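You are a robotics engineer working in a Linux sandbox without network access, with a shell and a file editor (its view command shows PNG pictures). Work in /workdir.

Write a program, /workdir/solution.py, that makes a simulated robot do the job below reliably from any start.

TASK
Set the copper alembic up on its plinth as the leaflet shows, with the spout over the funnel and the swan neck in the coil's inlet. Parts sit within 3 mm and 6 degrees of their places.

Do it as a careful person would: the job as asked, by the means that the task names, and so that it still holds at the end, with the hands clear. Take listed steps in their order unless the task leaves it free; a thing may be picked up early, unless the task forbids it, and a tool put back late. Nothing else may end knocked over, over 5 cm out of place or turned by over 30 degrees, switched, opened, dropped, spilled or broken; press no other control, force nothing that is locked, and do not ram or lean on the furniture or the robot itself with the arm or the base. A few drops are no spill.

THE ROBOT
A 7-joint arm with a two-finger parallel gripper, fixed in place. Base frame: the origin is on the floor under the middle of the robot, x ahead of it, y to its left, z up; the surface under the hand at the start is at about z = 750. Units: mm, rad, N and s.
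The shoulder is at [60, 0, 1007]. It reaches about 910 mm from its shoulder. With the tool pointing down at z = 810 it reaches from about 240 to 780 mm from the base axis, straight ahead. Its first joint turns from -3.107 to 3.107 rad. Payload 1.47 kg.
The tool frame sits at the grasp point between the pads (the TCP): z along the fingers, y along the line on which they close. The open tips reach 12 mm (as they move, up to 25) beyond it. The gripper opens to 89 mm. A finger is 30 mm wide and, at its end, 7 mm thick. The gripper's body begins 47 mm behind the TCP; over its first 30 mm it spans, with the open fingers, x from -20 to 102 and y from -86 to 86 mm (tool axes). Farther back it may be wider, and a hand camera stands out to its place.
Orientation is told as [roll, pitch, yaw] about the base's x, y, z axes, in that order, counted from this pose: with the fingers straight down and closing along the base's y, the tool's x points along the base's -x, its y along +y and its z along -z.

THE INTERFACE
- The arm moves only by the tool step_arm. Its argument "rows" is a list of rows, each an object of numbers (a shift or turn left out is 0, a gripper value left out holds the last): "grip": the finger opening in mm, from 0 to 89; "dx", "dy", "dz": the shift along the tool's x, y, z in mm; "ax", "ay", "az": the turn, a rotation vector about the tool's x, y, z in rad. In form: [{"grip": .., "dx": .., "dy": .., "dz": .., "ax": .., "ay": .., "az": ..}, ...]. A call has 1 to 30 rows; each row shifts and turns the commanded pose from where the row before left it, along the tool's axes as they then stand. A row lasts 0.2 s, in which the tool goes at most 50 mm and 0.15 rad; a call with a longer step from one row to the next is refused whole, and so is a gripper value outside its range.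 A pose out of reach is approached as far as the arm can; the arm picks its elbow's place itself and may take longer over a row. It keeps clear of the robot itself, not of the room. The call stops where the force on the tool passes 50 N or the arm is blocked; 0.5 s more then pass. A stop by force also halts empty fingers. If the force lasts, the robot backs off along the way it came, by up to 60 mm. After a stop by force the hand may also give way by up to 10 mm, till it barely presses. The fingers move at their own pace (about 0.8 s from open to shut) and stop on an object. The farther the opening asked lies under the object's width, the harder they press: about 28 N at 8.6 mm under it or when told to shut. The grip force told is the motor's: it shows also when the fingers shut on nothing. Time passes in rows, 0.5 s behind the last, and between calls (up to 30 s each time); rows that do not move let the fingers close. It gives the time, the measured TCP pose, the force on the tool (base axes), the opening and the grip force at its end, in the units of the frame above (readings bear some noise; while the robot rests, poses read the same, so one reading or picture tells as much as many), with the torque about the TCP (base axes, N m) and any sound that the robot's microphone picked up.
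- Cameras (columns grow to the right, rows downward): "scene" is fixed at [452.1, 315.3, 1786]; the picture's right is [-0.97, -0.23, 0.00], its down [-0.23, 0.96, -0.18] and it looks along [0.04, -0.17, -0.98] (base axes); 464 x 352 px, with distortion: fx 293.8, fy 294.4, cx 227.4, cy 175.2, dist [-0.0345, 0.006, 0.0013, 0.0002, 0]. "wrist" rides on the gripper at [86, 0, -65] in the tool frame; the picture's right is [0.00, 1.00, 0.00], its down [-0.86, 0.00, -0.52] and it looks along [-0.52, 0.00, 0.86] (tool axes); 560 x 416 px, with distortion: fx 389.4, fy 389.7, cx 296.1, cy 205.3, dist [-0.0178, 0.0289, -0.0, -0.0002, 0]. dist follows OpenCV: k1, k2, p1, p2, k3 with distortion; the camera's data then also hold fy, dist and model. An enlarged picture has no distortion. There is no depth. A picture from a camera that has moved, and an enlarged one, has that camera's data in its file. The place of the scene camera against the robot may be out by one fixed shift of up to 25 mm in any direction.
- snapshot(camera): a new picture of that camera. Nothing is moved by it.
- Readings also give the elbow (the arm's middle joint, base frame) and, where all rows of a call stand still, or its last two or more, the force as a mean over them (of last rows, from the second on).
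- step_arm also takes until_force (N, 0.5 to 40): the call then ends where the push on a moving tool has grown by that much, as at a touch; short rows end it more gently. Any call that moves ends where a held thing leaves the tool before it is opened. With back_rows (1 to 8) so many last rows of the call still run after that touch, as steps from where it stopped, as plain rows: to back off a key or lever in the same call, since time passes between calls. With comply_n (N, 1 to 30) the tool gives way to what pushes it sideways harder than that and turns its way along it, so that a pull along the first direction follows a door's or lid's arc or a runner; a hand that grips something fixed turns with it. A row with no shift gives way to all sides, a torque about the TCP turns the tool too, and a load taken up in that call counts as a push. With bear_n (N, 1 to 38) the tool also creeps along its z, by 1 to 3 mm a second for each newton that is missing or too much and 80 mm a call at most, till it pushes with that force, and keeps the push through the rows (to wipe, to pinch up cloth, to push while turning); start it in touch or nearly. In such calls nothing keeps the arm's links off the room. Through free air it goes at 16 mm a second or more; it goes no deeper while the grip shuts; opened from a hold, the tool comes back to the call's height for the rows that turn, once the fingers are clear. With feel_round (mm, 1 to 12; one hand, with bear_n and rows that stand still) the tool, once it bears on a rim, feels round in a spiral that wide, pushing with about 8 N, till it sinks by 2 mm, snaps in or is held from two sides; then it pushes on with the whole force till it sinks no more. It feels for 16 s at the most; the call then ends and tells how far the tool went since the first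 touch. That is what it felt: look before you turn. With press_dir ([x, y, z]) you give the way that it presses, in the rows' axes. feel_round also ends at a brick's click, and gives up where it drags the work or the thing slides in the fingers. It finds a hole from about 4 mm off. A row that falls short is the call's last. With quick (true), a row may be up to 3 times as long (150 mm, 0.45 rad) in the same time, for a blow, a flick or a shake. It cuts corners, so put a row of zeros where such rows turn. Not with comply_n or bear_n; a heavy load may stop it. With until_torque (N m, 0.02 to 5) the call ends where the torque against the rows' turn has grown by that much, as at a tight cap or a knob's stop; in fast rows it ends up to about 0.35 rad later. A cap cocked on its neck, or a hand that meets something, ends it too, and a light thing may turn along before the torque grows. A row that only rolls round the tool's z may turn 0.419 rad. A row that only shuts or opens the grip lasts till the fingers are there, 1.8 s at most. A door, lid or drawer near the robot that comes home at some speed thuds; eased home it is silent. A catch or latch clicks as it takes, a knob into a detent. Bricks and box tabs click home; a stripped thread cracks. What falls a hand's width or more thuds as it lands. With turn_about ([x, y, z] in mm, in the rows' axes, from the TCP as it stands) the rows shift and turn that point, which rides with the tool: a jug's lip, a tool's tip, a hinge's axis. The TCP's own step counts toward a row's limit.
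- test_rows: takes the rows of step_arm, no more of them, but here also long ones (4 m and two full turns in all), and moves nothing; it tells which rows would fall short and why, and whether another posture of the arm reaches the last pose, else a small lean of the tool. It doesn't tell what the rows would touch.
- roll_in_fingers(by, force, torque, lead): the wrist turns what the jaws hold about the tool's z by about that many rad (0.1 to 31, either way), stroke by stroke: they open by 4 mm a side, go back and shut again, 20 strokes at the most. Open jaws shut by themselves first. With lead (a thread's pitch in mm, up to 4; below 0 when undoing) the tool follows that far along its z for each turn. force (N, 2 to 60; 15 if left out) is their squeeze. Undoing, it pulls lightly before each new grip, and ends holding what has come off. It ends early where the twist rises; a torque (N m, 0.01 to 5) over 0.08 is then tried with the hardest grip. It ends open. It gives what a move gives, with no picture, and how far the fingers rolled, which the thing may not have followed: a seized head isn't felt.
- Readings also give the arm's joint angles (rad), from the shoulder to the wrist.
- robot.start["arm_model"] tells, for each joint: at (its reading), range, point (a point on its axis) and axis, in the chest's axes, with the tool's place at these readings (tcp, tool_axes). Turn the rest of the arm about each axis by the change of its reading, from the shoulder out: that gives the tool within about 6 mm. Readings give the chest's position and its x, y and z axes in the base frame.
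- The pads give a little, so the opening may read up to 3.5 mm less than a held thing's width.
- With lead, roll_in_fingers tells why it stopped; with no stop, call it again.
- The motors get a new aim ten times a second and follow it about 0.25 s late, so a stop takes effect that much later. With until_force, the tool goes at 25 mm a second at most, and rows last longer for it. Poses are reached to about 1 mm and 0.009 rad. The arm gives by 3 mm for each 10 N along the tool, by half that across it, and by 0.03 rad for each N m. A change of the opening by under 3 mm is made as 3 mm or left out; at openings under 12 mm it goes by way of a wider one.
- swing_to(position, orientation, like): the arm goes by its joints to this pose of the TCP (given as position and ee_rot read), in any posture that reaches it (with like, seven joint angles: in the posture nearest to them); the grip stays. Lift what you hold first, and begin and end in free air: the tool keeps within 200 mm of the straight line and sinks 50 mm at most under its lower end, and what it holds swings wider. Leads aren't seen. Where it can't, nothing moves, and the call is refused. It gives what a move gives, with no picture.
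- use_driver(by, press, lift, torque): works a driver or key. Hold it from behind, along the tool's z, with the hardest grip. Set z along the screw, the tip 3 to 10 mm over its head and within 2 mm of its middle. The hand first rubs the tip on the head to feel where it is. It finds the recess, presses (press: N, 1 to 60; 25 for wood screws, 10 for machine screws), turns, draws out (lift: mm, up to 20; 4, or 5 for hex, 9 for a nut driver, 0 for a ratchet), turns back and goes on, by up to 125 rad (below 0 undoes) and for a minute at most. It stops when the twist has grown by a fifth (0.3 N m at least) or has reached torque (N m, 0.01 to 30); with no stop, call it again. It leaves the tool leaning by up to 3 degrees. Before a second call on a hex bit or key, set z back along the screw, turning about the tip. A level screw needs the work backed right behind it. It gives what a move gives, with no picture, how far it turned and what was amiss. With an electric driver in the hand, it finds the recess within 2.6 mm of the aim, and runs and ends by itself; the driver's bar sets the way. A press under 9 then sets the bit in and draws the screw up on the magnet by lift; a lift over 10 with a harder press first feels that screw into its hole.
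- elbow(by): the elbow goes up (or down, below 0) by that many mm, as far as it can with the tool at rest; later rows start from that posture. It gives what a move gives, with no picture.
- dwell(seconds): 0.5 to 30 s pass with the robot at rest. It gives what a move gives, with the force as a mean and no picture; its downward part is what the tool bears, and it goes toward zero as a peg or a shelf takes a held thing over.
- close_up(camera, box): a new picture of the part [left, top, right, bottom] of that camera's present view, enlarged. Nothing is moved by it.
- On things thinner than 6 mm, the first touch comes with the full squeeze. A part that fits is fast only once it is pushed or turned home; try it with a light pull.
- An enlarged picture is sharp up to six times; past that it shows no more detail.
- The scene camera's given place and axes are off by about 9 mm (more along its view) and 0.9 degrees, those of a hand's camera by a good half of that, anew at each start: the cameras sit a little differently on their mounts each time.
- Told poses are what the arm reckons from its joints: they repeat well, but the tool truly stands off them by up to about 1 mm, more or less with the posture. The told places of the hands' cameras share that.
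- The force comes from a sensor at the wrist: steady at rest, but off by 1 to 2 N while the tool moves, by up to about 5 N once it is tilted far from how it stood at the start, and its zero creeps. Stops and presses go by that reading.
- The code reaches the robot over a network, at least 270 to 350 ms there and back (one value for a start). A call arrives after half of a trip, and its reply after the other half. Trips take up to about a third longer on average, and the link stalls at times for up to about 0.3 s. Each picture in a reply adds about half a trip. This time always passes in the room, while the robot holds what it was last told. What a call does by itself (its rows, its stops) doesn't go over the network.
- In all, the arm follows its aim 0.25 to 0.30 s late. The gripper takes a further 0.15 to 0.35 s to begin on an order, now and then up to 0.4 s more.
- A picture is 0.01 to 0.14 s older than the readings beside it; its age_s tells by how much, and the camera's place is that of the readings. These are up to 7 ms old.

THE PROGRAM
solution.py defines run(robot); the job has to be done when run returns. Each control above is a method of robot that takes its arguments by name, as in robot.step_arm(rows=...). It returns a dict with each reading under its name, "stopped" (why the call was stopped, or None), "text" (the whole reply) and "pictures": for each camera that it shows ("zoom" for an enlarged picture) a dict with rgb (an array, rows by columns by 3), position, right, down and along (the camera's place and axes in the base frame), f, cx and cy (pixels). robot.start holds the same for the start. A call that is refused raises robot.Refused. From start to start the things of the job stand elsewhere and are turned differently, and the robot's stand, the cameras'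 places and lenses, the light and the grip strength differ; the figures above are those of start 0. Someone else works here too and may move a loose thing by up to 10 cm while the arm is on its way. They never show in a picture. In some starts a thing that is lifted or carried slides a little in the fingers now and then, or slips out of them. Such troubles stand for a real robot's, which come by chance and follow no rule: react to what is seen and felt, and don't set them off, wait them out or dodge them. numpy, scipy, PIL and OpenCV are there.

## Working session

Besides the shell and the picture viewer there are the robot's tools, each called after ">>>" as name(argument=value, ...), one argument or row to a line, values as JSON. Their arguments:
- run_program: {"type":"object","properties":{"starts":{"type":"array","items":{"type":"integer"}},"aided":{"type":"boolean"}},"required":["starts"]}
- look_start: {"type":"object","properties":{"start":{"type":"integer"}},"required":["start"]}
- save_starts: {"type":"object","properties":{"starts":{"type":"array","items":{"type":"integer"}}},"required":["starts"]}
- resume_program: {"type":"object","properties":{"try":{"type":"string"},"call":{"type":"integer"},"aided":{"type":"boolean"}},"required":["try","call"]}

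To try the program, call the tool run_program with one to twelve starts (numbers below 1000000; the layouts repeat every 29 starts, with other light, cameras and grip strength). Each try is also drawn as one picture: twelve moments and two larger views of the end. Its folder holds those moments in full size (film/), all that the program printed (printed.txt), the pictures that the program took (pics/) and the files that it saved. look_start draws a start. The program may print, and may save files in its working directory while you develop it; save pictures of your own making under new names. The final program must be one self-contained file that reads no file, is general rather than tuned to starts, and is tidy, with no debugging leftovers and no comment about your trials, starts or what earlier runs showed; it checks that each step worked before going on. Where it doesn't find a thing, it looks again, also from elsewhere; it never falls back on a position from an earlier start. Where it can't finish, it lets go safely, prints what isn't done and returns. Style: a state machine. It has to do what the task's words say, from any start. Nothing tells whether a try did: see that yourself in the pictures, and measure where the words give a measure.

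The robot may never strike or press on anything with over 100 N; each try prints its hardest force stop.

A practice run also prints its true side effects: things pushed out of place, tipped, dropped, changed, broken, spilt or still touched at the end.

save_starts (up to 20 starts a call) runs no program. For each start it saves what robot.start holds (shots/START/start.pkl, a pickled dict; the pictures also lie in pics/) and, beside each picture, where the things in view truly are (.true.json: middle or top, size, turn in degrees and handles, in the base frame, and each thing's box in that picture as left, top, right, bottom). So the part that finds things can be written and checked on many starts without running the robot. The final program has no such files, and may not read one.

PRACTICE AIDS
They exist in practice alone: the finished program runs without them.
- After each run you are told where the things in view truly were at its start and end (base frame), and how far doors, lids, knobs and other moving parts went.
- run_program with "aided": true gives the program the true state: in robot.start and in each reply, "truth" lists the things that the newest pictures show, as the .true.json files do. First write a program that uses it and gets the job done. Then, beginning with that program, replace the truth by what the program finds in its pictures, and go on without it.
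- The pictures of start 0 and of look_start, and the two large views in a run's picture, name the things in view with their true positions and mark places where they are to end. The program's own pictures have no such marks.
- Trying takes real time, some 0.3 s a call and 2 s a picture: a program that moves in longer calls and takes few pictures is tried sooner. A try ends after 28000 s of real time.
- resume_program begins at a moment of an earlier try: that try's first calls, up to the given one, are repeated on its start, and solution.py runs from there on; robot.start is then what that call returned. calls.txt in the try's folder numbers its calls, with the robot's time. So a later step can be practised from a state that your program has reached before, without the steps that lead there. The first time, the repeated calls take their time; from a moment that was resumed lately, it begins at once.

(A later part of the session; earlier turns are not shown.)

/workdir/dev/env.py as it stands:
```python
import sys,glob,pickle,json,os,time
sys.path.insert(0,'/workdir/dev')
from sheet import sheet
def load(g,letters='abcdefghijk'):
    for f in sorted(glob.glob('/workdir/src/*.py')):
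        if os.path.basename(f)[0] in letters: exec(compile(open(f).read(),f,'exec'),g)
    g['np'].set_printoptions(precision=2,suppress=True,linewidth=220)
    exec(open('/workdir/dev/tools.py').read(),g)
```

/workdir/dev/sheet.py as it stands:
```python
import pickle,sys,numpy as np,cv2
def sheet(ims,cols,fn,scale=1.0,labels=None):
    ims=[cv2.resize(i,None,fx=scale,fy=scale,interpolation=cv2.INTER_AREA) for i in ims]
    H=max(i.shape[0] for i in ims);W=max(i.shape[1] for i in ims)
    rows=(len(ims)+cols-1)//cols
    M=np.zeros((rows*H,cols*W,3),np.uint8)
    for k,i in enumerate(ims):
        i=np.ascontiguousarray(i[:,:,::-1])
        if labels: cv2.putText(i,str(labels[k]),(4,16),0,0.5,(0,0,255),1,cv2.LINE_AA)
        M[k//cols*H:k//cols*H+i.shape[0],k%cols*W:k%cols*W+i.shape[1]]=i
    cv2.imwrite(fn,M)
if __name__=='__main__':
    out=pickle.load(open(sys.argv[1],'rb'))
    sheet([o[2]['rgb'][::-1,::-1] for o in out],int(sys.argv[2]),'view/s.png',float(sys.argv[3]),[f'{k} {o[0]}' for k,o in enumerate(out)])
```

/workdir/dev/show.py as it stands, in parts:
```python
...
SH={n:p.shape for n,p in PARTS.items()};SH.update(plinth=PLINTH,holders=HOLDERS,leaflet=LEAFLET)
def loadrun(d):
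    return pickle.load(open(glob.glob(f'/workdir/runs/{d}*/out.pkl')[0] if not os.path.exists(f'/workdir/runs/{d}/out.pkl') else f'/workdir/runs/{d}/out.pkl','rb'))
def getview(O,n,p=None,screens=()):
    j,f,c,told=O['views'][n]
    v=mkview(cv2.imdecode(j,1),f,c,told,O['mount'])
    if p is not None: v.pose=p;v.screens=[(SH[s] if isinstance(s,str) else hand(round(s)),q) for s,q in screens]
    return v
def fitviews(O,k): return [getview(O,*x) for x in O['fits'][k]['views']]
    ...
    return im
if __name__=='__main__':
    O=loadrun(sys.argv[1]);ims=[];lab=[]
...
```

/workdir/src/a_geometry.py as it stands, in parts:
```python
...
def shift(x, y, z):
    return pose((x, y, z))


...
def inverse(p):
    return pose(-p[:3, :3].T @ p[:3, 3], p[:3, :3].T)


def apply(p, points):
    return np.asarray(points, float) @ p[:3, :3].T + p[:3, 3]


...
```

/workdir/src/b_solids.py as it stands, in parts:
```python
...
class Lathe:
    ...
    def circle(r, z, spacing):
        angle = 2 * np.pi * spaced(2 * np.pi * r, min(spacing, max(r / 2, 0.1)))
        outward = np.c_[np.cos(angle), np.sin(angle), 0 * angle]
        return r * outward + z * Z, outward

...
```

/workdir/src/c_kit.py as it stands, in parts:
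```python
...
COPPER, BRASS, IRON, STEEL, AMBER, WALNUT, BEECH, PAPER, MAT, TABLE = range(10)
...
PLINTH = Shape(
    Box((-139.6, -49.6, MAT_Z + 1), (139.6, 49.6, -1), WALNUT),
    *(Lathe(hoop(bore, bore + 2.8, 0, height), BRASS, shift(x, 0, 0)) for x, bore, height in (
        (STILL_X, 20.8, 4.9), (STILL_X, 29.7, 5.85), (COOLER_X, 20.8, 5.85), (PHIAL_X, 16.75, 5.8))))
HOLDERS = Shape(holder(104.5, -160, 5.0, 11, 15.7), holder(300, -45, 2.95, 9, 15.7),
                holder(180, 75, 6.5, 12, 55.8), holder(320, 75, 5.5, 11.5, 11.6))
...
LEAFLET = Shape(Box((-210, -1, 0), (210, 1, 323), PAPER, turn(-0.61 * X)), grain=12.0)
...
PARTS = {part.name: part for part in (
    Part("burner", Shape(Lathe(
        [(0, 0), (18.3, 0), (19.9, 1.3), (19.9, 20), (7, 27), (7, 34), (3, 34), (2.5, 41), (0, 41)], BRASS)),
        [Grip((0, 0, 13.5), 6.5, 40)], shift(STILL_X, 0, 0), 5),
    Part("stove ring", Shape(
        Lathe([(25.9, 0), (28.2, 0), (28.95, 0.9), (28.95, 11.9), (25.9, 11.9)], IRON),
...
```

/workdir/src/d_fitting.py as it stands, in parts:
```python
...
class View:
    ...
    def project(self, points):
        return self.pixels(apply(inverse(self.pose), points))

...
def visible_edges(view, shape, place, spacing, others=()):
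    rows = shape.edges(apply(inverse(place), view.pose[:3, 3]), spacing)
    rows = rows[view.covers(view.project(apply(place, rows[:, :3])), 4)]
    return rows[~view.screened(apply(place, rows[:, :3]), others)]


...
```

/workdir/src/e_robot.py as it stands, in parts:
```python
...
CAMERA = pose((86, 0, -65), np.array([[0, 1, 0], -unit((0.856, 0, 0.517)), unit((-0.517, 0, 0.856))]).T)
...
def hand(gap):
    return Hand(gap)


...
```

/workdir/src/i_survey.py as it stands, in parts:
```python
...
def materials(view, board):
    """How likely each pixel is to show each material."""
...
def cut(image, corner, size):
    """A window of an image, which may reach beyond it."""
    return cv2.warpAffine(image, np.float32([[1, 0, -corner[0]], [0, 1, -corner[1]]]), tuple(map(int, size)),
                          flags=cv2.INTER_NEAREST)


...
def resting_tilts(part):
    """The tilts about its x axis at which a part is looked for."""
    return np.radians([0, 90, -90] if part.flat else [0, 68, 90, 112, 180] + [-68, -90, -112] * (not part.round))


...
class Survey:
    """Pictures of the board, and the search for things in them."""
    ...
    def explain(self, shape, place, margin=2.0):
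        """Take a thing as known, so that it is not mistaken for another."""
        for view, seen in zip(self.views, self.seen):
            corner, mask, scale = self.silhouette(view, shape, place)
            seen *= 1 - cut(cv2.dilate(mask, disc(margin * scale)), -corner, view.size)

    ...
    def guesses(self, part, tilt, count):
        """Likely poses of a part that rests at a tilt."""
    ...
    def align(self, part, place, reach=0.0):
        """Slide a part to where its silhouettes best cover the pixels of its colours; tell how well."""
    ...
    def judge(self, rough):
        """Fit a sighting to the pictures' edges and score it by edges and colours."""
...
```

View /workdir/view/a.png

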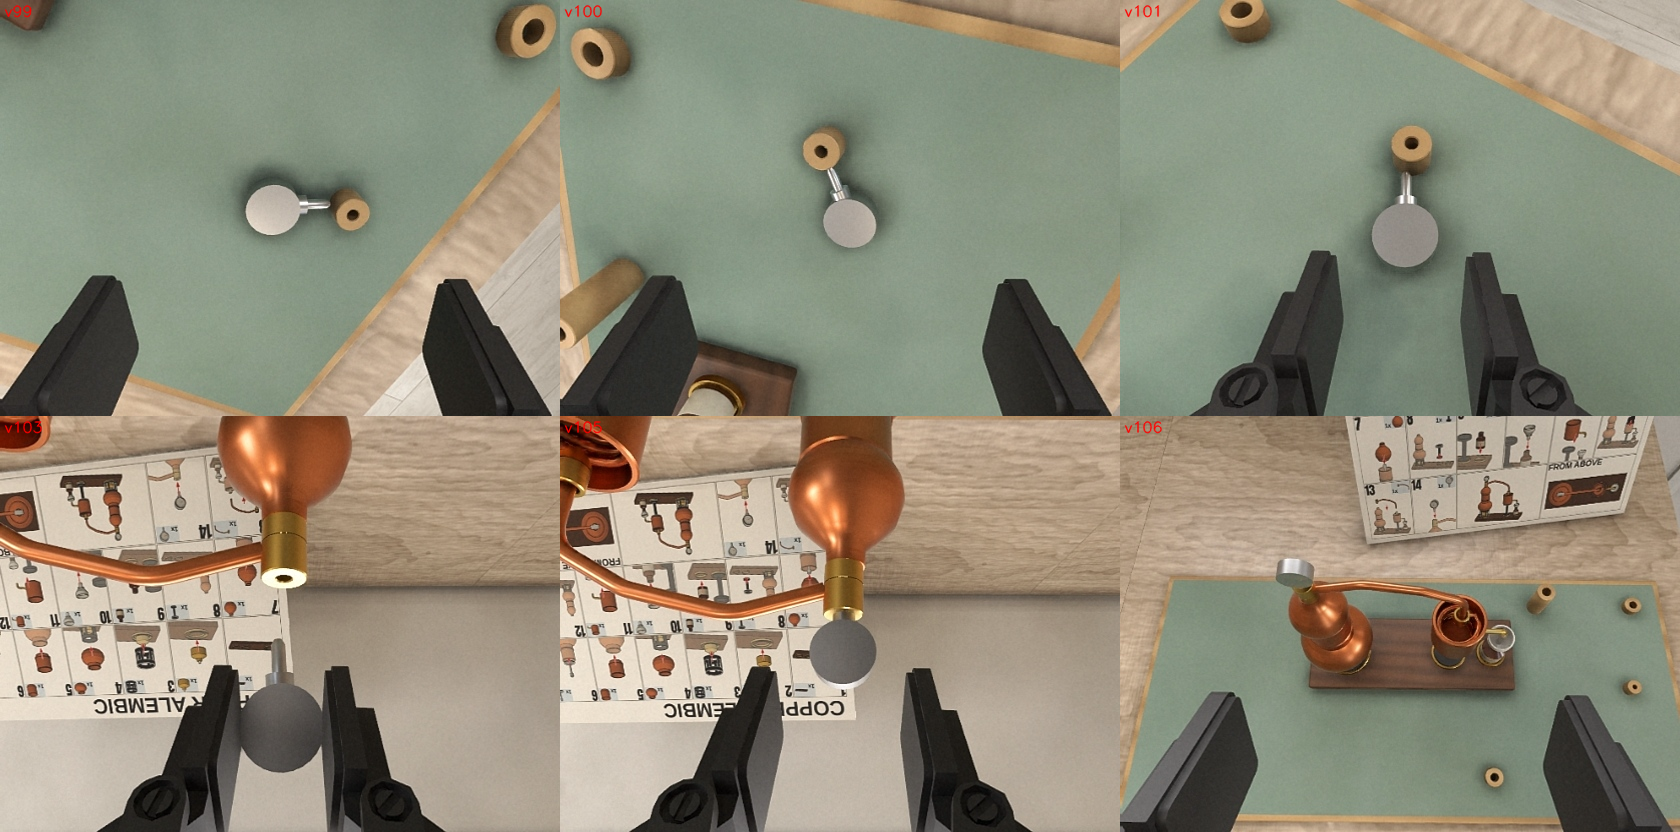

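View /workdir/view/leafB.png

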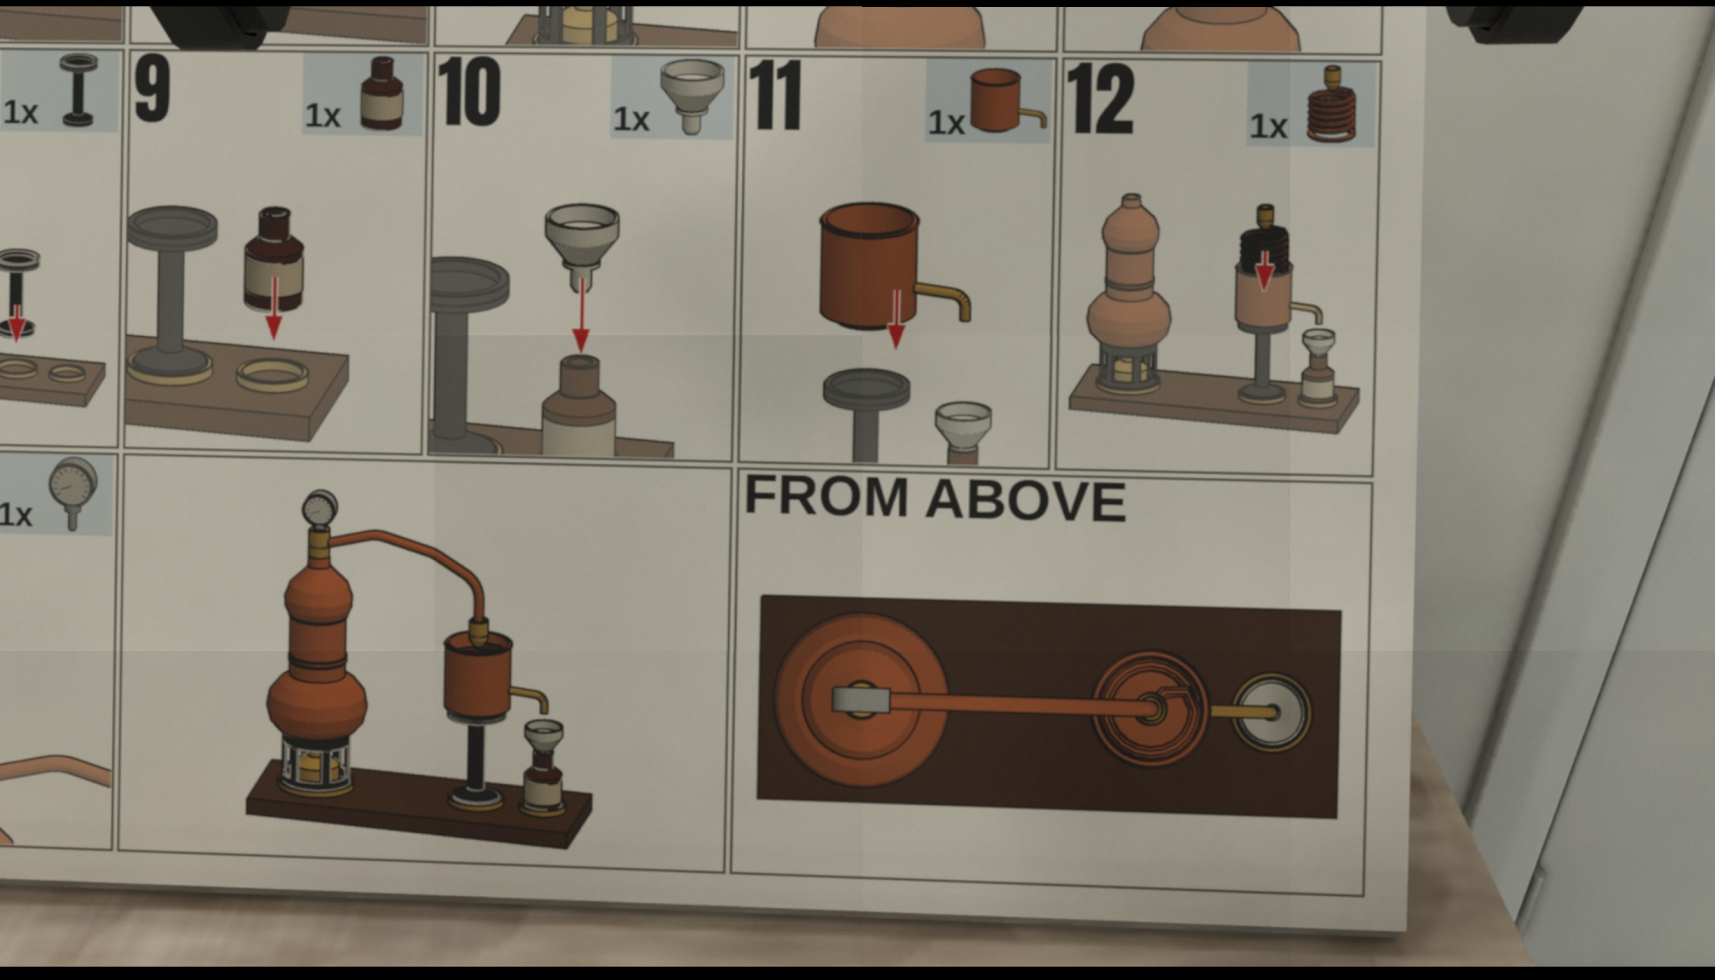

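```bash
cd /workdir && python - <<'E'
import json,glob
for s in (1,19,4,5,0,2,23):
    for f in glob.glob(f'shots/{s}/pics/*scene*.true.json'):
        d=json.load(open(f))
        L=d if isinstance(d,list) else d.get('things',d)
        for t in L:
            if isinstance(t,dict) and any(k in str(t.get('name')) for k in('thermo','plinth','coil')): print(s,{k:v for k,v in t.items() if k!='box'})
E
```

```text
1 {'name': 'cooling coil', 'centre': [322.0, -181.0, 792.0], 'size': [49.0, 47.0, 74.0], 'yaw': 20.0, 'tilt': 19, 'foot_top_z': [747.0, 837.0]}
1 {'name': 'dial thermometer', 'centre': [677.0, -320.0, 772.0], 'size': [28.0, 12.0, 45.0], 'yaw': 77.0, 'tilt': 0, 'foot_top_z': [750.0, 795.0]}
1 {'name': 'walnut plinth', 'centre': [554.0, 0.0, 769.0], 'size': [280.0, 100.0, 20.0], 'yaw': -90.0, 'tilt': 0, 'foot_top_z': [759.0, 779.0]}
19 {'name': 'cooling coil', 'centre': [395.0, 114.0, 796.0], 'size': [49.0, 47.0, 74.0], 'yaw': 40.0, 'tilt': 0, 'foot_top_z': [759.0, 833.0]}
19 {'name': 'dial thermometer', 'centre': [381.0, -226.0, 772.0], 'size': [28.0, 12.0, 45.0], 'yaw': 39.0, 'tilt': 0, 'foot_top_z': [750.0, 795.0]}
19 {'name': 'walnut plinth', 'centre': [603.0, 100.0, 769.0], 'size': [280.0, 100.0, 20.0], 'yaw': -90.0, 'tilt': 0, 'foot_top_z': [759.0, 779.0]}
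4 {'name': 'cooling coil', 'centre': [592.0, -178.0, 796.0], 'size': [49.0, 47.0, 74.0], 'yaw': -159.0, 'tilt': 0, 'foot_top_z': [759.0, 833.0]}
4 {'name': 'dial thermometer', 'centre': [643.0, -271.0, 765.0], 'size': [28.0, 12.0, 45.0], 'yaw': -147.0, 'tilt': 90, 'foot_top_z': [759.0, 771.0]}
4 {'name': 'walnut plinth', 'centre': [703.0, 0.0, 769.0], 'size': [280.0, 100.0, 20.0], 'yaw': -90.0, 'tilt': 0, 'foot_top_z': [759.0, 779.0]}
5 {'name': 'cooling coil', 'centre': [572.0, -298.0, 796.0], 'size': [49.0, 47.0, 74.0], 'yaw': -23.0, 'tilt': 0, 'foot_top_z': [759.0, 833.0]}
5 {'name': 'dial thermometer', 'centre': [377.0, -62.0, 765.0], 'size': [28.0, 12.0, 45.0], 'yaw': 14.0, 'tilt': 90, 'foot_top_z': [759.0, 771.0]}
5 {'name': 'walnut plinth', 'centre': [553.0, 0.0, 769.0], 'size': [280.0, 100.0, 20.0], 'yaw': -90.0, 'tilt': 0, 'foot_top_z': [759.0, 779.0]}
0 {'name': 'cooling coil', 'centre': [414.0, -93.0, 791.0], 'size': [49.0, 47.0, 74.0], 'yaw': 27.0, 'tilt': 13, 'foot_top_z': [748.0, 835.0]}
0 {'name': 'dial thermometer', 'centre': [533.0, -47.0, 765.0], 'size': [28.0, 12.0, 45.0], 'yaw': 154.0, 'tilt': 90, 'foot_top_z': [759.0, 771.0]}
0 {'name': 'walnut plinth', 'centre': [653.0, 100.0, 769.0], 'size': [280.0, 100.0, 20.0], 'yaw': -90.0, 'tilt': 0, 'foot_top_z': [759.0, 779.0]}
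2 {'name': 'cooling coil', 'centre': [616.0, 150.0, 796.0], 'size': [49.0, 47.0, 74.0], 'yaw': -26.0, 'tilt': 0, 'foot_top_z': [759.0, 833.0]}
2 {'name': 'dial thermometer', 'centre': [710.0, -209.0, 765.0], 'size': [28.0, 12.0, 45.0], 'yaw': 40.0, 'tilt': 90, 'foot_top_z': [759.0, 771.0]}
23 {'name': 'cooling coil', 'centre': [461.0, 59.0, 796.0], 'size': [49.0, 47.0, 74.0], 'yaw': 18.0, 'tilt': 0, 'foot_top_z': [759.0, 833.0]}
23 {'name': 'dial thermometer', 'centre': [721.0, 110.0, 765.0], 'size': [28.0, 12.0, 45.0], 'yaw': -130.0, 'tilt': 90, 'foot_top_z': [759.0, 771.0]}
23 {'name': 'walnut plinth', 'centre': [462.0, 321.0, 769.0], 'size': [280.0, 100.0, 20.0], 'yaw': -45.0, 'tilt': 0, 'foot_top_z': [759.0, 779.0]}
```

```bash
cd /workdir && grep -v swing runs/013_start1/log.txt | cut -c1-200 | grep -e 'placed off' -e 'plan cost' -e 'touched=True' -e '!!' -e 'mount' -e SOUND -e STOP | cut -c1-130; grep -v swing runs/013_start1/log.txt | cut -c1-200 | tail -32; grep -v swing runs/013_start1/log.txt | grep coil | cut -c1-200
```

```text
  48.5 c  59    mount [ 3.88  4.31 -8.52] plinth [553.57  -0.13 772.78] missing [] {}
  86.5 c  61    plan cost 4.2 w40 lean 0>0 src[650.74 127.   758.63] tilt 0 dst[553.58  89.87 772.77] tcp[ 0.    0.   34.39]
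 111.8 c  61    feel touched=True left[0.58 0.15 3.71] df[ 0.  -0.2  0.8] dt[0.03 0.02 0.  ] stopped in row 11: the force on the t
 115.9 c  61    placed off[-0.17  0.1   0.09] misfit[0.19 0.09 0.02]
 125.9 c  63    plan cost 3.4 w58 lean 10>10 src[399.66 282.74 759.12] tilt 0 dst[553.13  89.7  772.65] tcp[ 0.    2.12 58.05]
 154.2 c  64    feel touched=True left[0.06 0.37 3.23] df[0.1 0.  1. ] dt[-0.03  0.02  0.  ] stopped in row 13: the force on the t
 158.2 c  64    placed off[-0.53  0.18  0.1 ] misfit[0.58 0.1  0.07]
 168.1 c  65    plan cost 3.4 w49 lean 0>0 src[517.68 346.09 759.06] tilt 0 dst[552.63  89.52 819.35] tcp[ 0.    0.   74.77]
 194.4 c  65    feel touched=True left[-0.09 -0.01  3.28] df[0.  0.2 1.7] dt[-0.03 -0.03  0.02] stopped in row 12: the force on th
 198.4 c  66    placed off[-0.55  0.21  0.09] misfit[0.59 0.09 0.17]
 208.0 c  67    plan cost 3.3 w49 lean 0>0 src[635.85 277.82 759.44] tilt 0 dst[552.27  89.49 878.47] tcp[ 0.    0.   50.77]
 235.5 c  67    feel touched=True left[0.14 0.52 3.39] df[ 0.2 -0.3  0.7] dt[ 0.04 -0.01  0.01] stopped in row 15: the force on th
 239.5 c  68    placed off[-0.95 -0.26  0.12] misfit[1.04 0.12 0.18]
 249.1 c  71    plan cost 4.2 w12 lean 0>0 src[419.81 -58.37 759.72] tilt 0 dst[552.46  89.39 888.23] tcp[ 0.   -0.   69.42]
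 285.6 c  72    feel touched=True left[-0.35 -0.66  3.46] df[0.1 0.3 0.4] dt[-0.01  0.03  0.01] stopped in row 15: the force on th
 289.8 c  72    placed off[-0.02 -0.76  0.08] misfit[0.79 0.08 0.05]
 299.2 c  74    plan cost 3.6 w57 lean 10>10 src[487.42 210.93 759.15] tilt 0 dst[552.43  89.48 919.25] tcp[-1.34  2.32 37.19]
 327.4 c  75    feel touched=True left[-0.06  0.36  2.76] df[0.  0.2 0.8] dt[-0.03  0.01  0.02] stopped in row 14: the force on th
 331.4 c  75    placed off[-1.65 -0.39  0.02] misfit[1.7  0.02 0.05]
 341.5 c  77    plan cost 3.6 w50 lean 10>10 src[ 460.86 -136.33  759.27] tilt 0 dst[552.5  -50.57 772.1 ] tcp[ 0.61  2.28 95.41]
 367.5 c  77    feel touched=True left[0.58 0.67 3.73] df[ 0.6 -0.1  1.2] dt[ 0.01 -0.04  0.  ] stopped in row 13: the force on th
 371.5 c  78    placed off[-0.67  0.04  0.12] misfit[0.59 0.12 0.14]
 381.1 c  79    plan cost 3.6 w32 lean 10>10 src[ 524.72 -247.28  759.1 ] tilt 0 dst[ 552.8  -108.33  772.51] tcp[ 2.28  2.28 42.2
 406.8 c  80    feel touched=True left[ 0.67 -0.99  3.67] df[0.  0.1 0.9] dt[-0.02 -0.03  0.  ] stopped in row 13: the force on th
 410.8 c  80    placed off[ 0.72  0.08 -0.03] misfit[0.71 0.03 0.06]
 421.7 c  81    plan cost 3.7 w32 lean 10>10 src[ 378.62 -336.4   759.46] tilt 0 dst[ 553.09 -107.61  812.5 ] tcp[ 1.91  1.91 45.3
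 449.0 c  81    feel touched=True left[ 0.44 -0.03  3.71] df[-0.2 -0.2  0.5] dt[0.05 0.01 0.  ] stopped in row 19: the force on th
 453.0 c  82    placed off[0.54 0.38 0.08] misfit[0.66 0.08 0.03]
 462.6 c  83    plan cost 3.5 w56 lean 10>10 src[ 455.89 -379.47  756.11] tilt 18 dst[553.56 -49.8  853.61] tcp[ 1.1   1.9  63.42]
 492.3 c  83    feel touched=True left[ 0.36 -0.1   3.36] df[ 0.2 -0.4  0.9] dt[ 0.06  0.   -0.01] stopped in row 12: the force on
 496.3 c  84    placed off[-0.42  0.53  0.16] misfit[0.67 0.12 0.2 ]
 505.3 c  87    plan cost 4.2 w16 lean 21>40 src[ 333.29 -181.36  757.28] tilt 19 dst[553.18 -50.14 861.85] tcp[ 3.27 -1.89 88.62]
 546.3 c  88    feel touched=True left[1.64 2.6  4.66] df[-0.2  0.1  1.3] dt[-0.02 -0.02 -0.02] stopped in row 29: the force on th
 550.3 c  89    placed off[-1.17  0.51  0.37] misfit[1.33 0.37 0.18]
 560.6 c  90    plan cost 3.5 w7.6 lean 3>3 src[ 628.07 -180.16  758.68] tilt 0 dst[553.6   91.29 923.15] tcp[68.87 -0.   91.23]
 588.4 c  91    feel touched=True left[ 0.67 -0.03  4.4 ] df[-0.1 -0.2  0.2] dt[-0.01 -0.01 -0.01] stopped in row 19: the force on
 592.4 c  91    placed off[-1.88 -0.7   0.17] misfit[1.89 0.14 0.29]
 604.3 c  91    plan cost 3.5 w28 lean 10>10 src[ 675.97 -320.89  749.14] tilt 2 dst[553.37  90.55 989.02] tcp[ 0.   -3.26 49.49]
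 630.7 c  93    feel touched=True left[ 0.11 -0.01 15.38] df[0.  0.2 0.6] dt[-0.03  0.02  0.  ] stopped in row 8: the force on the
 630.7 c  93    !! Setback('the thermometer stands 12.4 mm short')
 573.7 c  90 CARRY swan neck
 578.1 c  90 INSERT swan neck
 578.1 c  90    fit103 look_at_load    swan neck   v[96] sup 0.57 n  159 d[ 0.06 -0.01 -0.15] r[0.07 0.33 0.02] sd[0.67 0.22 0.68] [0.44 0.93 0.28]
 578.1 c  90    fit104 group 12 v[96] sup 0.37 n 1661 d[-0.59 -0.9  -0.67] r0.22 sd[0.08 0.17 0.35]
 581.2 c  90    fit105 look_at_load    swan neck   v[97] sup 0.61 n  157 d[ 0.02 -0.06 -0.06] r[0.01 0.08 0.03] sd[0.39 0.17 0.4 ] [0.25 0.54 0.19]
 581.2 c  91    fit106 group 12 v[96, 97] sup 0.40 n 3214 d[-0.04  0.21 -0.5 ] r0.13 sd[0.06 0.12 0.25]
 588.4 c  91    feel touched=True left[ 0.67 -0.03  4.4 ] df[-0.1 -0.2  0.2] dt[-0.01 -0.01 -0.01] stopped in row 19: the force on the tool changed by as much as was asked; the commanded pose now lies
 588.4 c  91 RELEASE swan neck
 589.9 c  91    grip 19.6 gap 19.6 force 0.0 f[ 0.2  0.6 -0.2] dz 0.0 q[-0.05  0.07  0.06  1.82  0.08  1.27  1.55]
 592.4 c  91    fit107 group 12 v[98] sup 0.35 n 2113 d[ 0.32 -0.05  0.04] r0.02 sd[0.08 0.15 0.32]
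 592.4 c  91    fit108 refit           swan neck   v[98] sup 0.61 n  384 d[0.17 0.28 0.14] r[0.03 0.08 0.31] sd[0.13 0.46 0.27] [0.27 0.25 0.11]
 592.4 c  91    placed off[-1.88 -0.7   0.17] misfit[1.89 0.14 0.29]
 592.4 c  91 CHOOSE swan neck
 592.4 c  91 INSPECT thermometer
 604.3 c  91    fit109 refit           thermometer v[99, 100] sup 0.54 n  225 d[-0.23 -1.9   0.12] r[ 1.06 -1.17 -5.43] sd[0.27 0.48 0.66] [2.63 1.03 1.2 ]
 604.3 c  91    plan cost 3.5 w28 lean 10>10 src[ 675.97 -320.89  749.14] tilt 2 dst[553.37  90.55 989.02] tcp[ 0.   -3.26 49.49]
 604.3 c  91 GRASP thermometer
 609.4 c  92    fit110 refit           thermometer v[101] sup 0.53 n  133 d[-0.51 -0.41  0.09] r[ 0.02 -0.13 -0.05] sd[0.3  0.3  0.48] [0.56 0.51 0.8 ]
 611.4 c  92    feel touched=False left[-0.29  0.01 -0.16] df[ 0.1  0.2 -0.4] dt[-0.02  0.01 -0.02] None
 613.9 c  92    feel touched=False left[-0.04  0.17 -0.  ] df[ 0.1 -0.1 -0.1] dt[0.   0.01 0.  ] None
 615.4 c  92    grip 0 gap 28.1 force 26.7 f[ 0.6  0.7 -0.2] dz -0.1 q[-0.48  0.82  0.01  1.38  0.01  0.77 -0.27]
 617.5 c  92    fit111 look_at_load    thermometer v[102] sup 0.58 n  105 d[-0.54  0.21  0.19] r[ 0.32 -0.45  0.43] sd[0.9  0.4  0.79] [0.89 0.85 0.94]
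 617.5 c  92 CARRY thermometer
 622.3 c  92 INSERT thermometer
 622.3 c  92    fit112 look_at_load    thermometer v[103] sup 0.64 n  103 d[-0.14  0.05  0.09] r[ 0.11 -0.13  0.09] sd[0.5  0.27 0.46] [0.51 0.66 0.54]
 622.3 c  92    fit113 group 13 v[103] sup 0.53 n 3217 d[ 0.18 -0.42  0.5 ] r-0.34 sd[0.09 0.08 0.18]
 625.5 c  92    fit114 look_at_load    thermometer v[104] sup 0.69 n  103 d[-0.04  0.01  0.04] r[ 0.03 -0.04  0.02] sd[0.3  0.21 0.29] [0.27 0.45 0.28]
 625.5 c  93    fit115 group 13 v[103, 104] sup 0.53 n 6429 d[ 0.09 -0.04  0.06] r-0.08 sd[0.06 0.05 0.12]
 630.7 c  93    feel touched=True left[ 0.11 -0.01 15.38] df[0.  0.2 0.6] dt[-0.03  0.02  0.  ] stopped in row 8: the force on the tool changed by as much as was asked; the commanded pose now lies on 
 630.7 c  93    !! Setback('the thermometer stands 12.4 mm short')
 630.7 c  93 GIVE_UP thermometer
 630.7 c  93 END
 496.3 c  84 INSPECT coil
 505.3 c  85    fit91 refit           coil        v[85, 86] sup 0.55 n 2076 d[0.26 0.23 0.52] r[ 0.8 -0.6 -2.3] sd[0.07 0.07 0.17] [0.47 0.18 1.36]
 505.3 c  87 GRASP coil
 513.4 c  87    fit92 refit           coil        v[87] sup 0.64 n 1103 d[ 0.09 -0.02  0.11] r[-0.21  0.4   0.06] sd[0.21 0.11 0.28] [0.32 0.23 0.72]
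 521.5 c  87    fit93 look_at_load    coil        v[88] sup 0.61 n 1076 d[-0.59  0.17 -0.02] r[-0.23  0.    0.  ] sd[0.17 0.24 0.25] [0.62 0.18 0.72]
 521.5 c  87 CARRY coil
 527.1 c  88 INSERT coil
 527.1 c  88    fit94 look_at_load    coil        v[89] sup 0.60 n 1074 d[-0.04  0.16  0.24] r[-0.02  0.15  0.01] sd[0.15 0.2  0.24] [0.37 0.17 0.43]
 530.2 c  88    fit96 look_at_load    coil        v[90] sup 0.59 n 1075 d[-0.02  0.01  0.04] r[ 0.03 -0.01 -0.  ] sd[0.14 0.17 0.21] [0.21 0.16 0.24]
 546.3 c  88 RELEASE coil
 550.3 c  89    fit99 refit           coil        v[91] sup 0.55 n  292 d[-0.09  0.98  0.37] r[-0.14 -0.1  -0.1 ] sd[0.29 0.42 0.21] [0.24 0.25 1.07]
 550.3 c  89 CHOOSE coil
```

```bash
cd /workdir && python dev/show.py 013_start1 3 1 v99 v100 f110 f112 f114 f115
```

```text
(no output)
```

View /workdir/view/a.png

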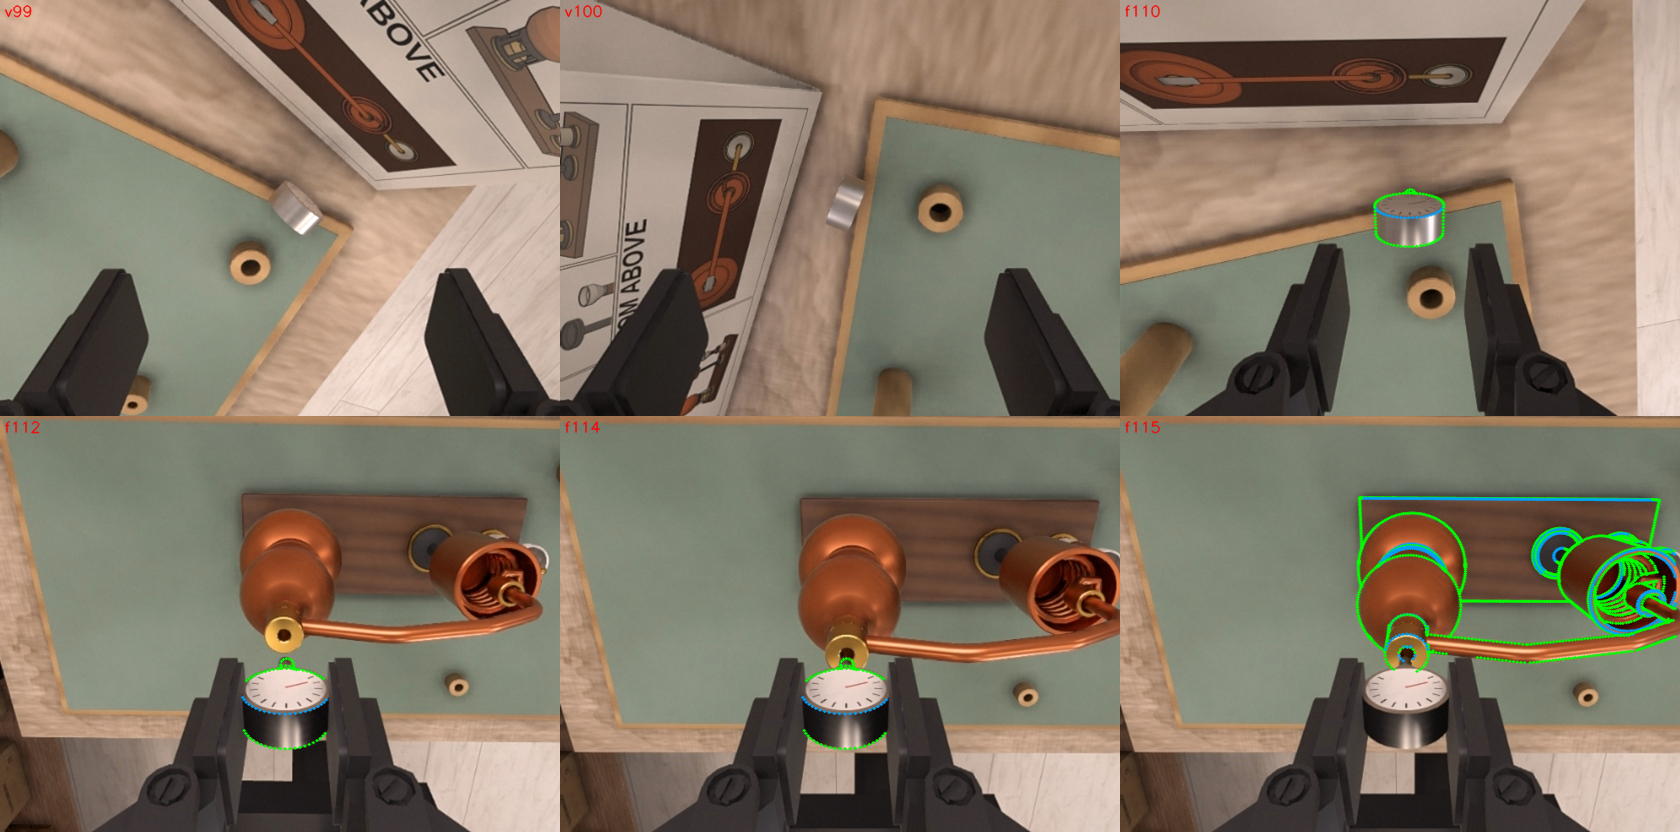

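```bash
cd /workdir
awk '$0 ~ /52[0-9]\.|53[0-9]\.|54[0-9]\./' runs/013_start1/calls.txt | cut -c1-260 | head -20; grep -v swing runs/013_start5/log.txt | cut -c1-170 | head -8; python - <<'E'
import json,glob
d=json.load(open(glob.glob('/workdir/shots/5/pics/*scene*.true.json')[0]))
L=d if isinstance(d,list) else d.get('things',d)
for t in L: print(t['name'],t.get('centre'),t.get('tilt'))
E
```

```text
270 521.5 s step_arm
271 521.9 s snapshot
272 527.1 s step_arm
273 527.5 s snapshot
274 530.2 s step_arm
275 530.6 s snapshot
276 532.7 s step_arm
277 539.6 s step_arm
278 546.3 s step_arm
279 547.8 s step_arm
   0.0 c   0 FIND_PLINTH 
   6.4 c   1 SURVEY 
  49.7 c   6    fit0 leaflet         leaflet     v[7, 8, 9, 10, 11, 12, 13, 14] sup 0.76 n 1695 d[  0.46 -10.59  -0.01] r[-0.01 -0.01  0.79] sd[0.19 0.23 0.1 ] [0.05 0.06
  49.7 c  56    mount [ 0.42  5.02 14.49] plinth [552.56  -0.18 773.17] missing ['phial'] {'thermometer': np.float64(9.32219059616246)}
  49.7 c  56 CHOOSE 
  49.7 c  57 INSPECT burner
  86.9 c  57    fit1 refit           burner      v[15, 16] sup 0.83 n  507 d[ 0.08 -0.1   0.55] r[-0.48  0.32 -0.  ] sd[0.13 0.14 0.31] [0.66 0.63 5.73]
  86.9 c  58    plan cost 4.3 w40 lean 10>10 src[460.01 220.65 759.21] tilt 0 dst[552.59  89.82 773.09] tcp[ 3.6  -6.24 35.98]
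spirit burner [461.0, 221.0, 779.0] 0
stove ring [429.0, 351.0, 785.0] 0
copper boiler [588.0, 351.0, 792.0] 0
copper column [717.0, 109.0, 774.0] 0
petal sieve [345.0, 352.0, 786.0] 0
onion helmet [549.0, 203.0, 789.0] 0
cooler pedestal [391.0, -185.0, 802.0] 0
receiver phial [316.0, -211.0, 776.0] 0
phial funnel [407.0, 41.0, 776.0] 0
cooling bucket [436.0, -388.0, 783.0] 4
cooling coil [572.0, -298.0, 796.0] 0
swan neck pipe [629.0, -248.0, 801.0] 0
dial thermometer [377.0, -62.0, 765.0] 90
alembic kit board [506.0, 0.0, 783.0] 0
walnut plinth [553.0, 0.0, 769.0] 0
alembic leaflet [806.0, -186.0, 883.0] 0
```

```bash
cd /workdir && python dev/show.py 013_start5 4 0.75 v7 v8 v9 v10 v11 v12 v13 v14
```

```text
(no output)
```

View /workdir/view/a.png

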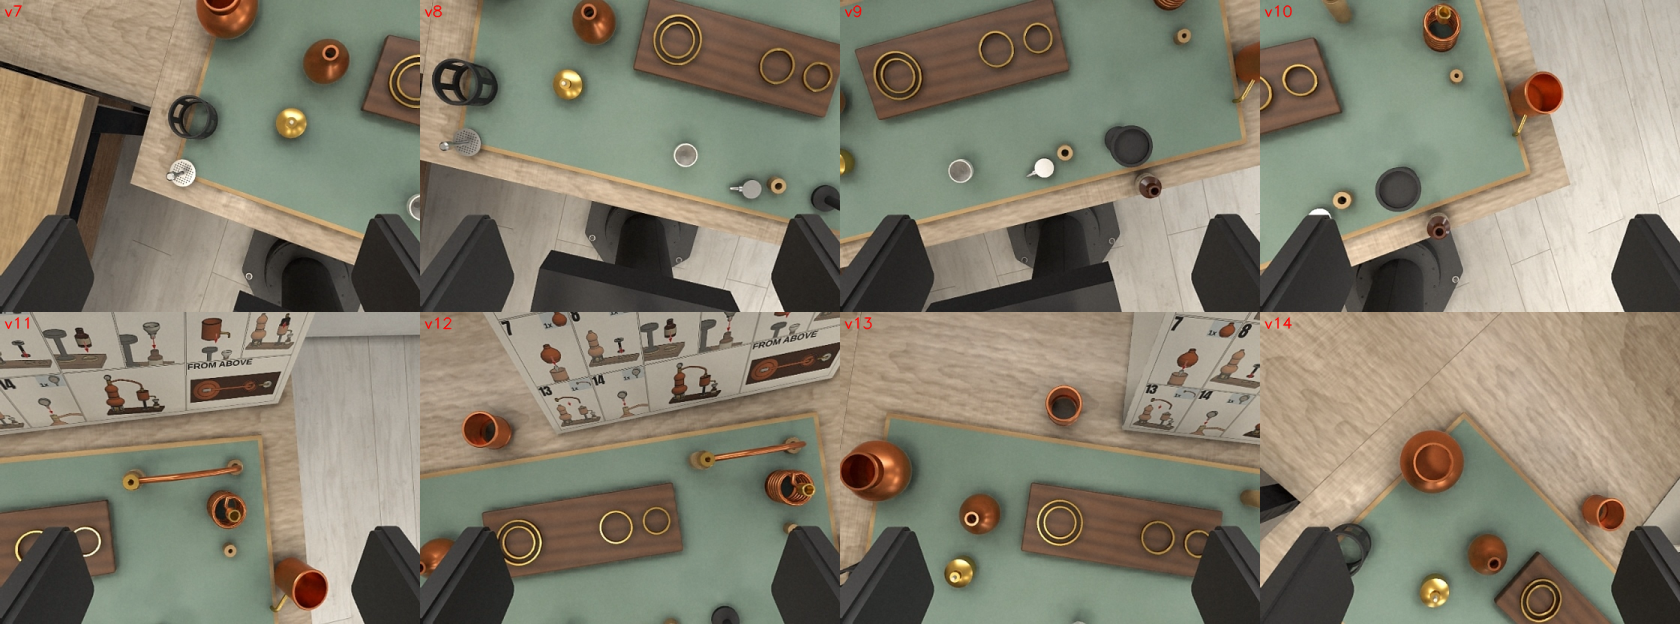

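```bash
cd /workdir && cat dev/env.py dev/tools.py dev/t_find.py dev/tf.sh; cat > /tmp/a.py <<'E'
import sys; sys.argv=['x']
exec(open('/workdir/dev/show.py').read().split("if __name__")[0])
O=loadrun('013_start5'); board,plinth,leaf,places=O['scene']
views=[getview(O,n) for n in range(7,15)]
for v in views: v.screens=[(hand(89),inverse(CAMERA@O['mount']))]
S=Survey(views,board)
S.explain(LEAFLET,leaf,8);S.explain(PLINTH,plinth,2);S.explain(HOLDERS,board,0)
p=PARTS['phial']
for t in resting_tilts(p):
    for g in S.guesses(p,t,3):
        a=S.align(p,g,12); print(round(np.degrees(t)),a.middle,round(a.score,2))
a=S.align(p,shift(316,-211,750),6);print(a.middle,a.score,S.judge(a).score)
ims=[]
for k in (2,3):
    c=views[k].project(np.array([316,-211,776.])).astype(int)
    for im in (views[k].rgb,np.dstack([S.materials[k][AMBER],S.materials[k][PAPER],S.materials[k][COPPER]])*255,np.dstack([S.seen[k]]*3)*255):
        ims.append(cut(im.astype(np.uint8),c-50,(100,100)))
sheet(ims,6,'view/a.png',2.5,['']*6)
E
python /tmp/a.py
```

```text
import sys,glob,pickle,json,os,time
sys.path.insert(0,'/workdir/dev')
from sheet import sheet
def load(g,letters='abcdefghijk'):
    for f in sorted(glob.glob('/workdir/src/*.py')):
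        if os.path.basename(f)[0] in letters: exec(compile(open(f).read(),f,'exec'),g)
    g['np'].set_printoptions(precision=2,suppress=True,linewidth=220)
    exec(open('/workdir/dev/tools.py').read(),g)
def draw(view,items,im=None,col=(0,255,0),spacing=1.2):
    im=np.ascontiguousarray(view.rgb.copy() if im is None else im)
    for shape,place in items:
        rows=visible_edges(view,shape,place,spacing)
        for u,w in zip(view.project(apply(place,rows[:,:3])),rows[:,6]):
            cv2.circle(im,(int(round(u[0]*8)),int(round(u[1]*8))),7,col if w>.6 else (0,160,255),-1,cv2.LINE_AA,3)
    return im
NAMES={'burner':'spirit burner','stove ring':'stove ring','boiler':'copper boiler','column':'copper column','sieve':'petal sieve','helmet':'onion helmet','pedestal':'cooler pedestal','phial':'receiver phial','funnel':'phial funnel','bucket':'cooling bucket','coil':'cooling coil','swan neck':'swan neck pipe','thermometer':'dial thermometer'}
def mkview(rgb,f,centre,told,mount,gap=89):
    v=View(dict(f=f,cx=centre[0],cy=centre[1],rgb=rgb,position=told[:3,3],right=told[:3,0],down=told[:3,1],along=told[:3,2]),mount)
    v.screens=[(hand(gap),inverse(CAMERA@mount))]
    return v
def survey_data(start):
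    d=sorted(glob.glob(f'/workdir/runs/01[0-2]_start{start}/out.pkl'))[-1]
    log,out=pickle.load(open(d,'rb'))
    if start in (M:=pickle.load(open('/workdir/dev/mounts.pkl','rb'))): out['mount'],out['board'],_=M[start]
    truth={}
    for l in log:
        for t in l[7] or []: truth[t['name']]=t
    views={tag:[mkview(*l[1:5],out['mount']) for l in log if l[0]==tag] for tag in ('top','cal','survey')}
    return views,out['board'],truth,log
STARTS=[116,117,118,119,120,122,123,128,130,131,134,135,141,142,143]
import sys; sys.path.insert(0,'/workdir/dev')
from env import *; load(globals(),'abcdefghi')
REF=pickle.load(open('dev/ref.pkl','rb'))
def err(part,a,b):
    d=np.linalg.norm(apply(a,part.shape.middle)-apply(b,part.shape.middle));t=np.degrees(angle_between(a[:3,2],b[:3,2]))
    y=0 if part.round else np.degrees(angle_between(a[:3,0],b[:3,0]))
    if part.name=='coil': y=0
    if part.name=='thermometer': y=min(y,180-y)
    return d,t,y
for s in [int(a) for a in sys.argv[1:]] or STARTS:
    V,board,truth,log=survey_data(s)
    t0=time.time();S=Survey(V['survey'],board)
    S.explain(LEAFLET,S.leaflet(),8);S.explain(PLINTH,board);S.explain(HOLDERS,board,0)
    F=[];sp0=S.spots;second=[]
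    def sp(p):
        r=list(sp0(p));F.extend(f for x in r for f in x.values())
        return r
    S.spots=sp
    P=S.find(list(PARTS.values()));second=[x.part.name[:4] for x in P if x.doubtful];P={x.part.name:x.place for x in P};line=[]
    for n,part in PARTS.items():
        good=[f.score for f in F if f.part is part and (lambda e:e[0]<4 and e[1]<10 and e[2]<12)(err(part,f.place,REF[s][n]))]
        c=apply(REF[s][n],part.shape.middle)
        bad=[(f.score,f.part.name[:4]+('' if f.part is not part else '*')) for f in F if (f.part is part or np.linalg.norm(apply(f.place,f.part.shape.middle)-c)<25) and not (f.part is part and (lambda e:e[0]<7 and e[1]<25)(err(part,f.place,REF[s][n])))]
        g=max(good,default=0);b=max(bad,default=(0,''))
        e=err(part,P[n],REF[s][n]) if n in P else None
        if e is None or e[0]>4 or e[1]>10 or e[2]>12 or g<b[0]+.04 or g<.45: line.append(f"{n[:4]} {g:.2f} vs {b[0]:.2f}{b[1]} "+('MISS' if e is None else str(np.round(e).astype(int))))
    print(s,len(F),second,round(time.time()-t0),' | '.join(line),flush=True)
export OMP_NUM_THREADS=1 OPENBLAS_NUM_THREADS=1; cd /workdir; (python dev/t_find.py 116 117 118 119 120 122 123 128 > /tmp/o1 2>&1 &  python dev/t_find.py 130 131 134 135 141 142 143 > /tmp/o2 2>&1; wait); cat /tmp/o1 /tmp/o2
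0 [416.61 484.89 773.3 ] 0.45
0 [ 306.29 -213.06  774.27] 0.41
0 [ 303.29 -213.06  777.34] 0.41
0 [355.1  473.92 773.51] 0.54
68 [348.11 471.43 773.39] 0.53
68 [349.61 474.43 773.39] 0.51
68 [342.11 472.93 773.39] 0.49
68 [295.11 475.46 773.6 ] 0.52
68 [295.11 475.46 773.6 ] 0.51
68 [292.11 475.46 773.6 ] 0.5
68 [416.11 486.89 773.15] 0.32
68 [417.61 486.89 773.15] 0.31
68 [416.11 486.89 773.15] 0.33
90 [354.59 473.42 766.35] 0.51
90 [351.59 483.92 766.35] 0.51
90 [341.09 482.42 766.35] 0.5
90 [354.59 470.42 766.35] 0.51
90 [295.09 474.45 766.58] 0.52
90 [295.09 475.95 766.58] 0.51
90 [295.09 483.45 766.58] 0.51
90 [284.59 481.95 766.58] 0.51
90 [414.59 489.39 766.13] 0.33
90 [416.09 489.39 766.13] 0.32
90 [416.09 489.39 766.13] 0.34
112 [356.09 471.42 768.81] 0.5
112 [350.09 478.92 768.81] 0.54
112 [350.09 471.42 768.81] 0.47
112 [286.59 472.45 769.04] 0.51
112 [291.09 473.95 769.04] 0.49
112 [292.59 481.45 769.04] 0.51
112 [282.09 478.45 769.04] 0.52
112 [ 313.27 -211.57  771.04] 0.39
112 [ 314.77 -210.07  775.21] 0.38
112 [ 313.27 -211.57  778.53] 0.4
112 [ 313.27 -211.57  771.41] 0.38
180 [416.63 477.4  779.03] 0.43
180 [ 310.81 -211.55  780.  ] 0.42
180 [ 307.81 -213.05  781.08] 0.42
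180 [356.62 464.43 779.25] 0.55
[ 310.   -211.    773.13] 0.386436061236884 0.4863095944497715
```

View /workdir/view/a.png

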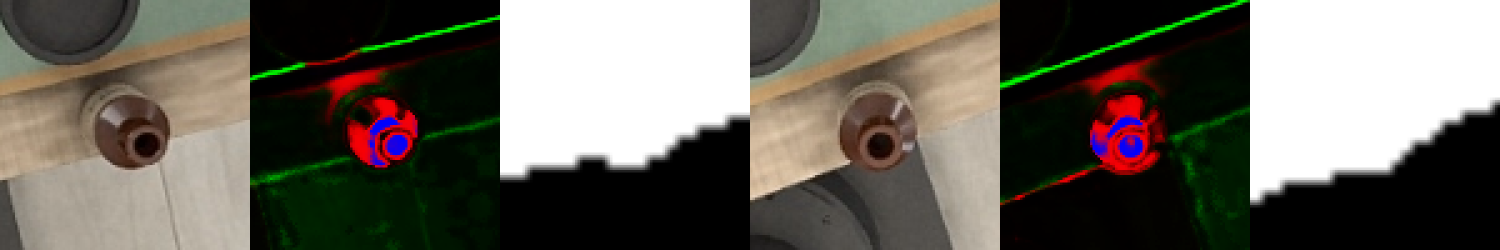

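```bash
cd /workdir && cat > dev/zoom.py <<'E'
"""python dev/zoom.py RUN cols half zoom items... : crops round the fitted thing (or round 'about' for groups), thin overlay"""
import sys
A=sys.argv[1:]; sys.argv=['x']
exec(open('/workdir/dev/show.py').read().split("if __name__")[0])
def zoomed(v,things,centre,half,z,others=()):
    c=np.round(v.project(centre)).astype(int)-half
    im=cv2.resize(cut(v.rgb,c,(2*half,2*half)),None,fx=z,fy=z,interpolation=cv2.INTER_CUBIC)
    for n,pl in things:
        rows=visible_edges(v,SH[n],pl,1.5,[(SH[s],p) for s,p in others if s in SH and s!=n])
        for u,w in zip((v.project(apply(pl,rows[:,:3]))-c+.5)*z-.5,rows[:,6]):
            cv2.circle(im,(int(round(u[0]*8)),int(round(u[1]*8))),9,(0,255,0) if w>.6 else (0,160,255),-1,cv2.LINE_AA,3)
    return im
if __name__=='__main__':
    O=loadrun(A[0]);ims=[]
    for it in A[4:]:
        k,_,j=it[1:].partition(':');F=O['fits'][int(k)];v=fitviews(O,int(k))[int(j or -1)]
        g=isinstance(F['name'],list)
        th=list(zip(F['name'],F['place'])) if g else [(F['name'],F['place'])]
        ims.append(zoomed(v,th,F['about'] if g else apply(F['place'],SH[F['name']].middle),int(A[2]),int(A[3]),F['others']))
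    sheet(ims,int(A[1]),'view/a.png',1,A[4:])
E
python dev/zoom.py 013_start1 3 55 5 f115:0 f115:1 f114 f91:0 f91:1 f96
```

```text
(no output)
```

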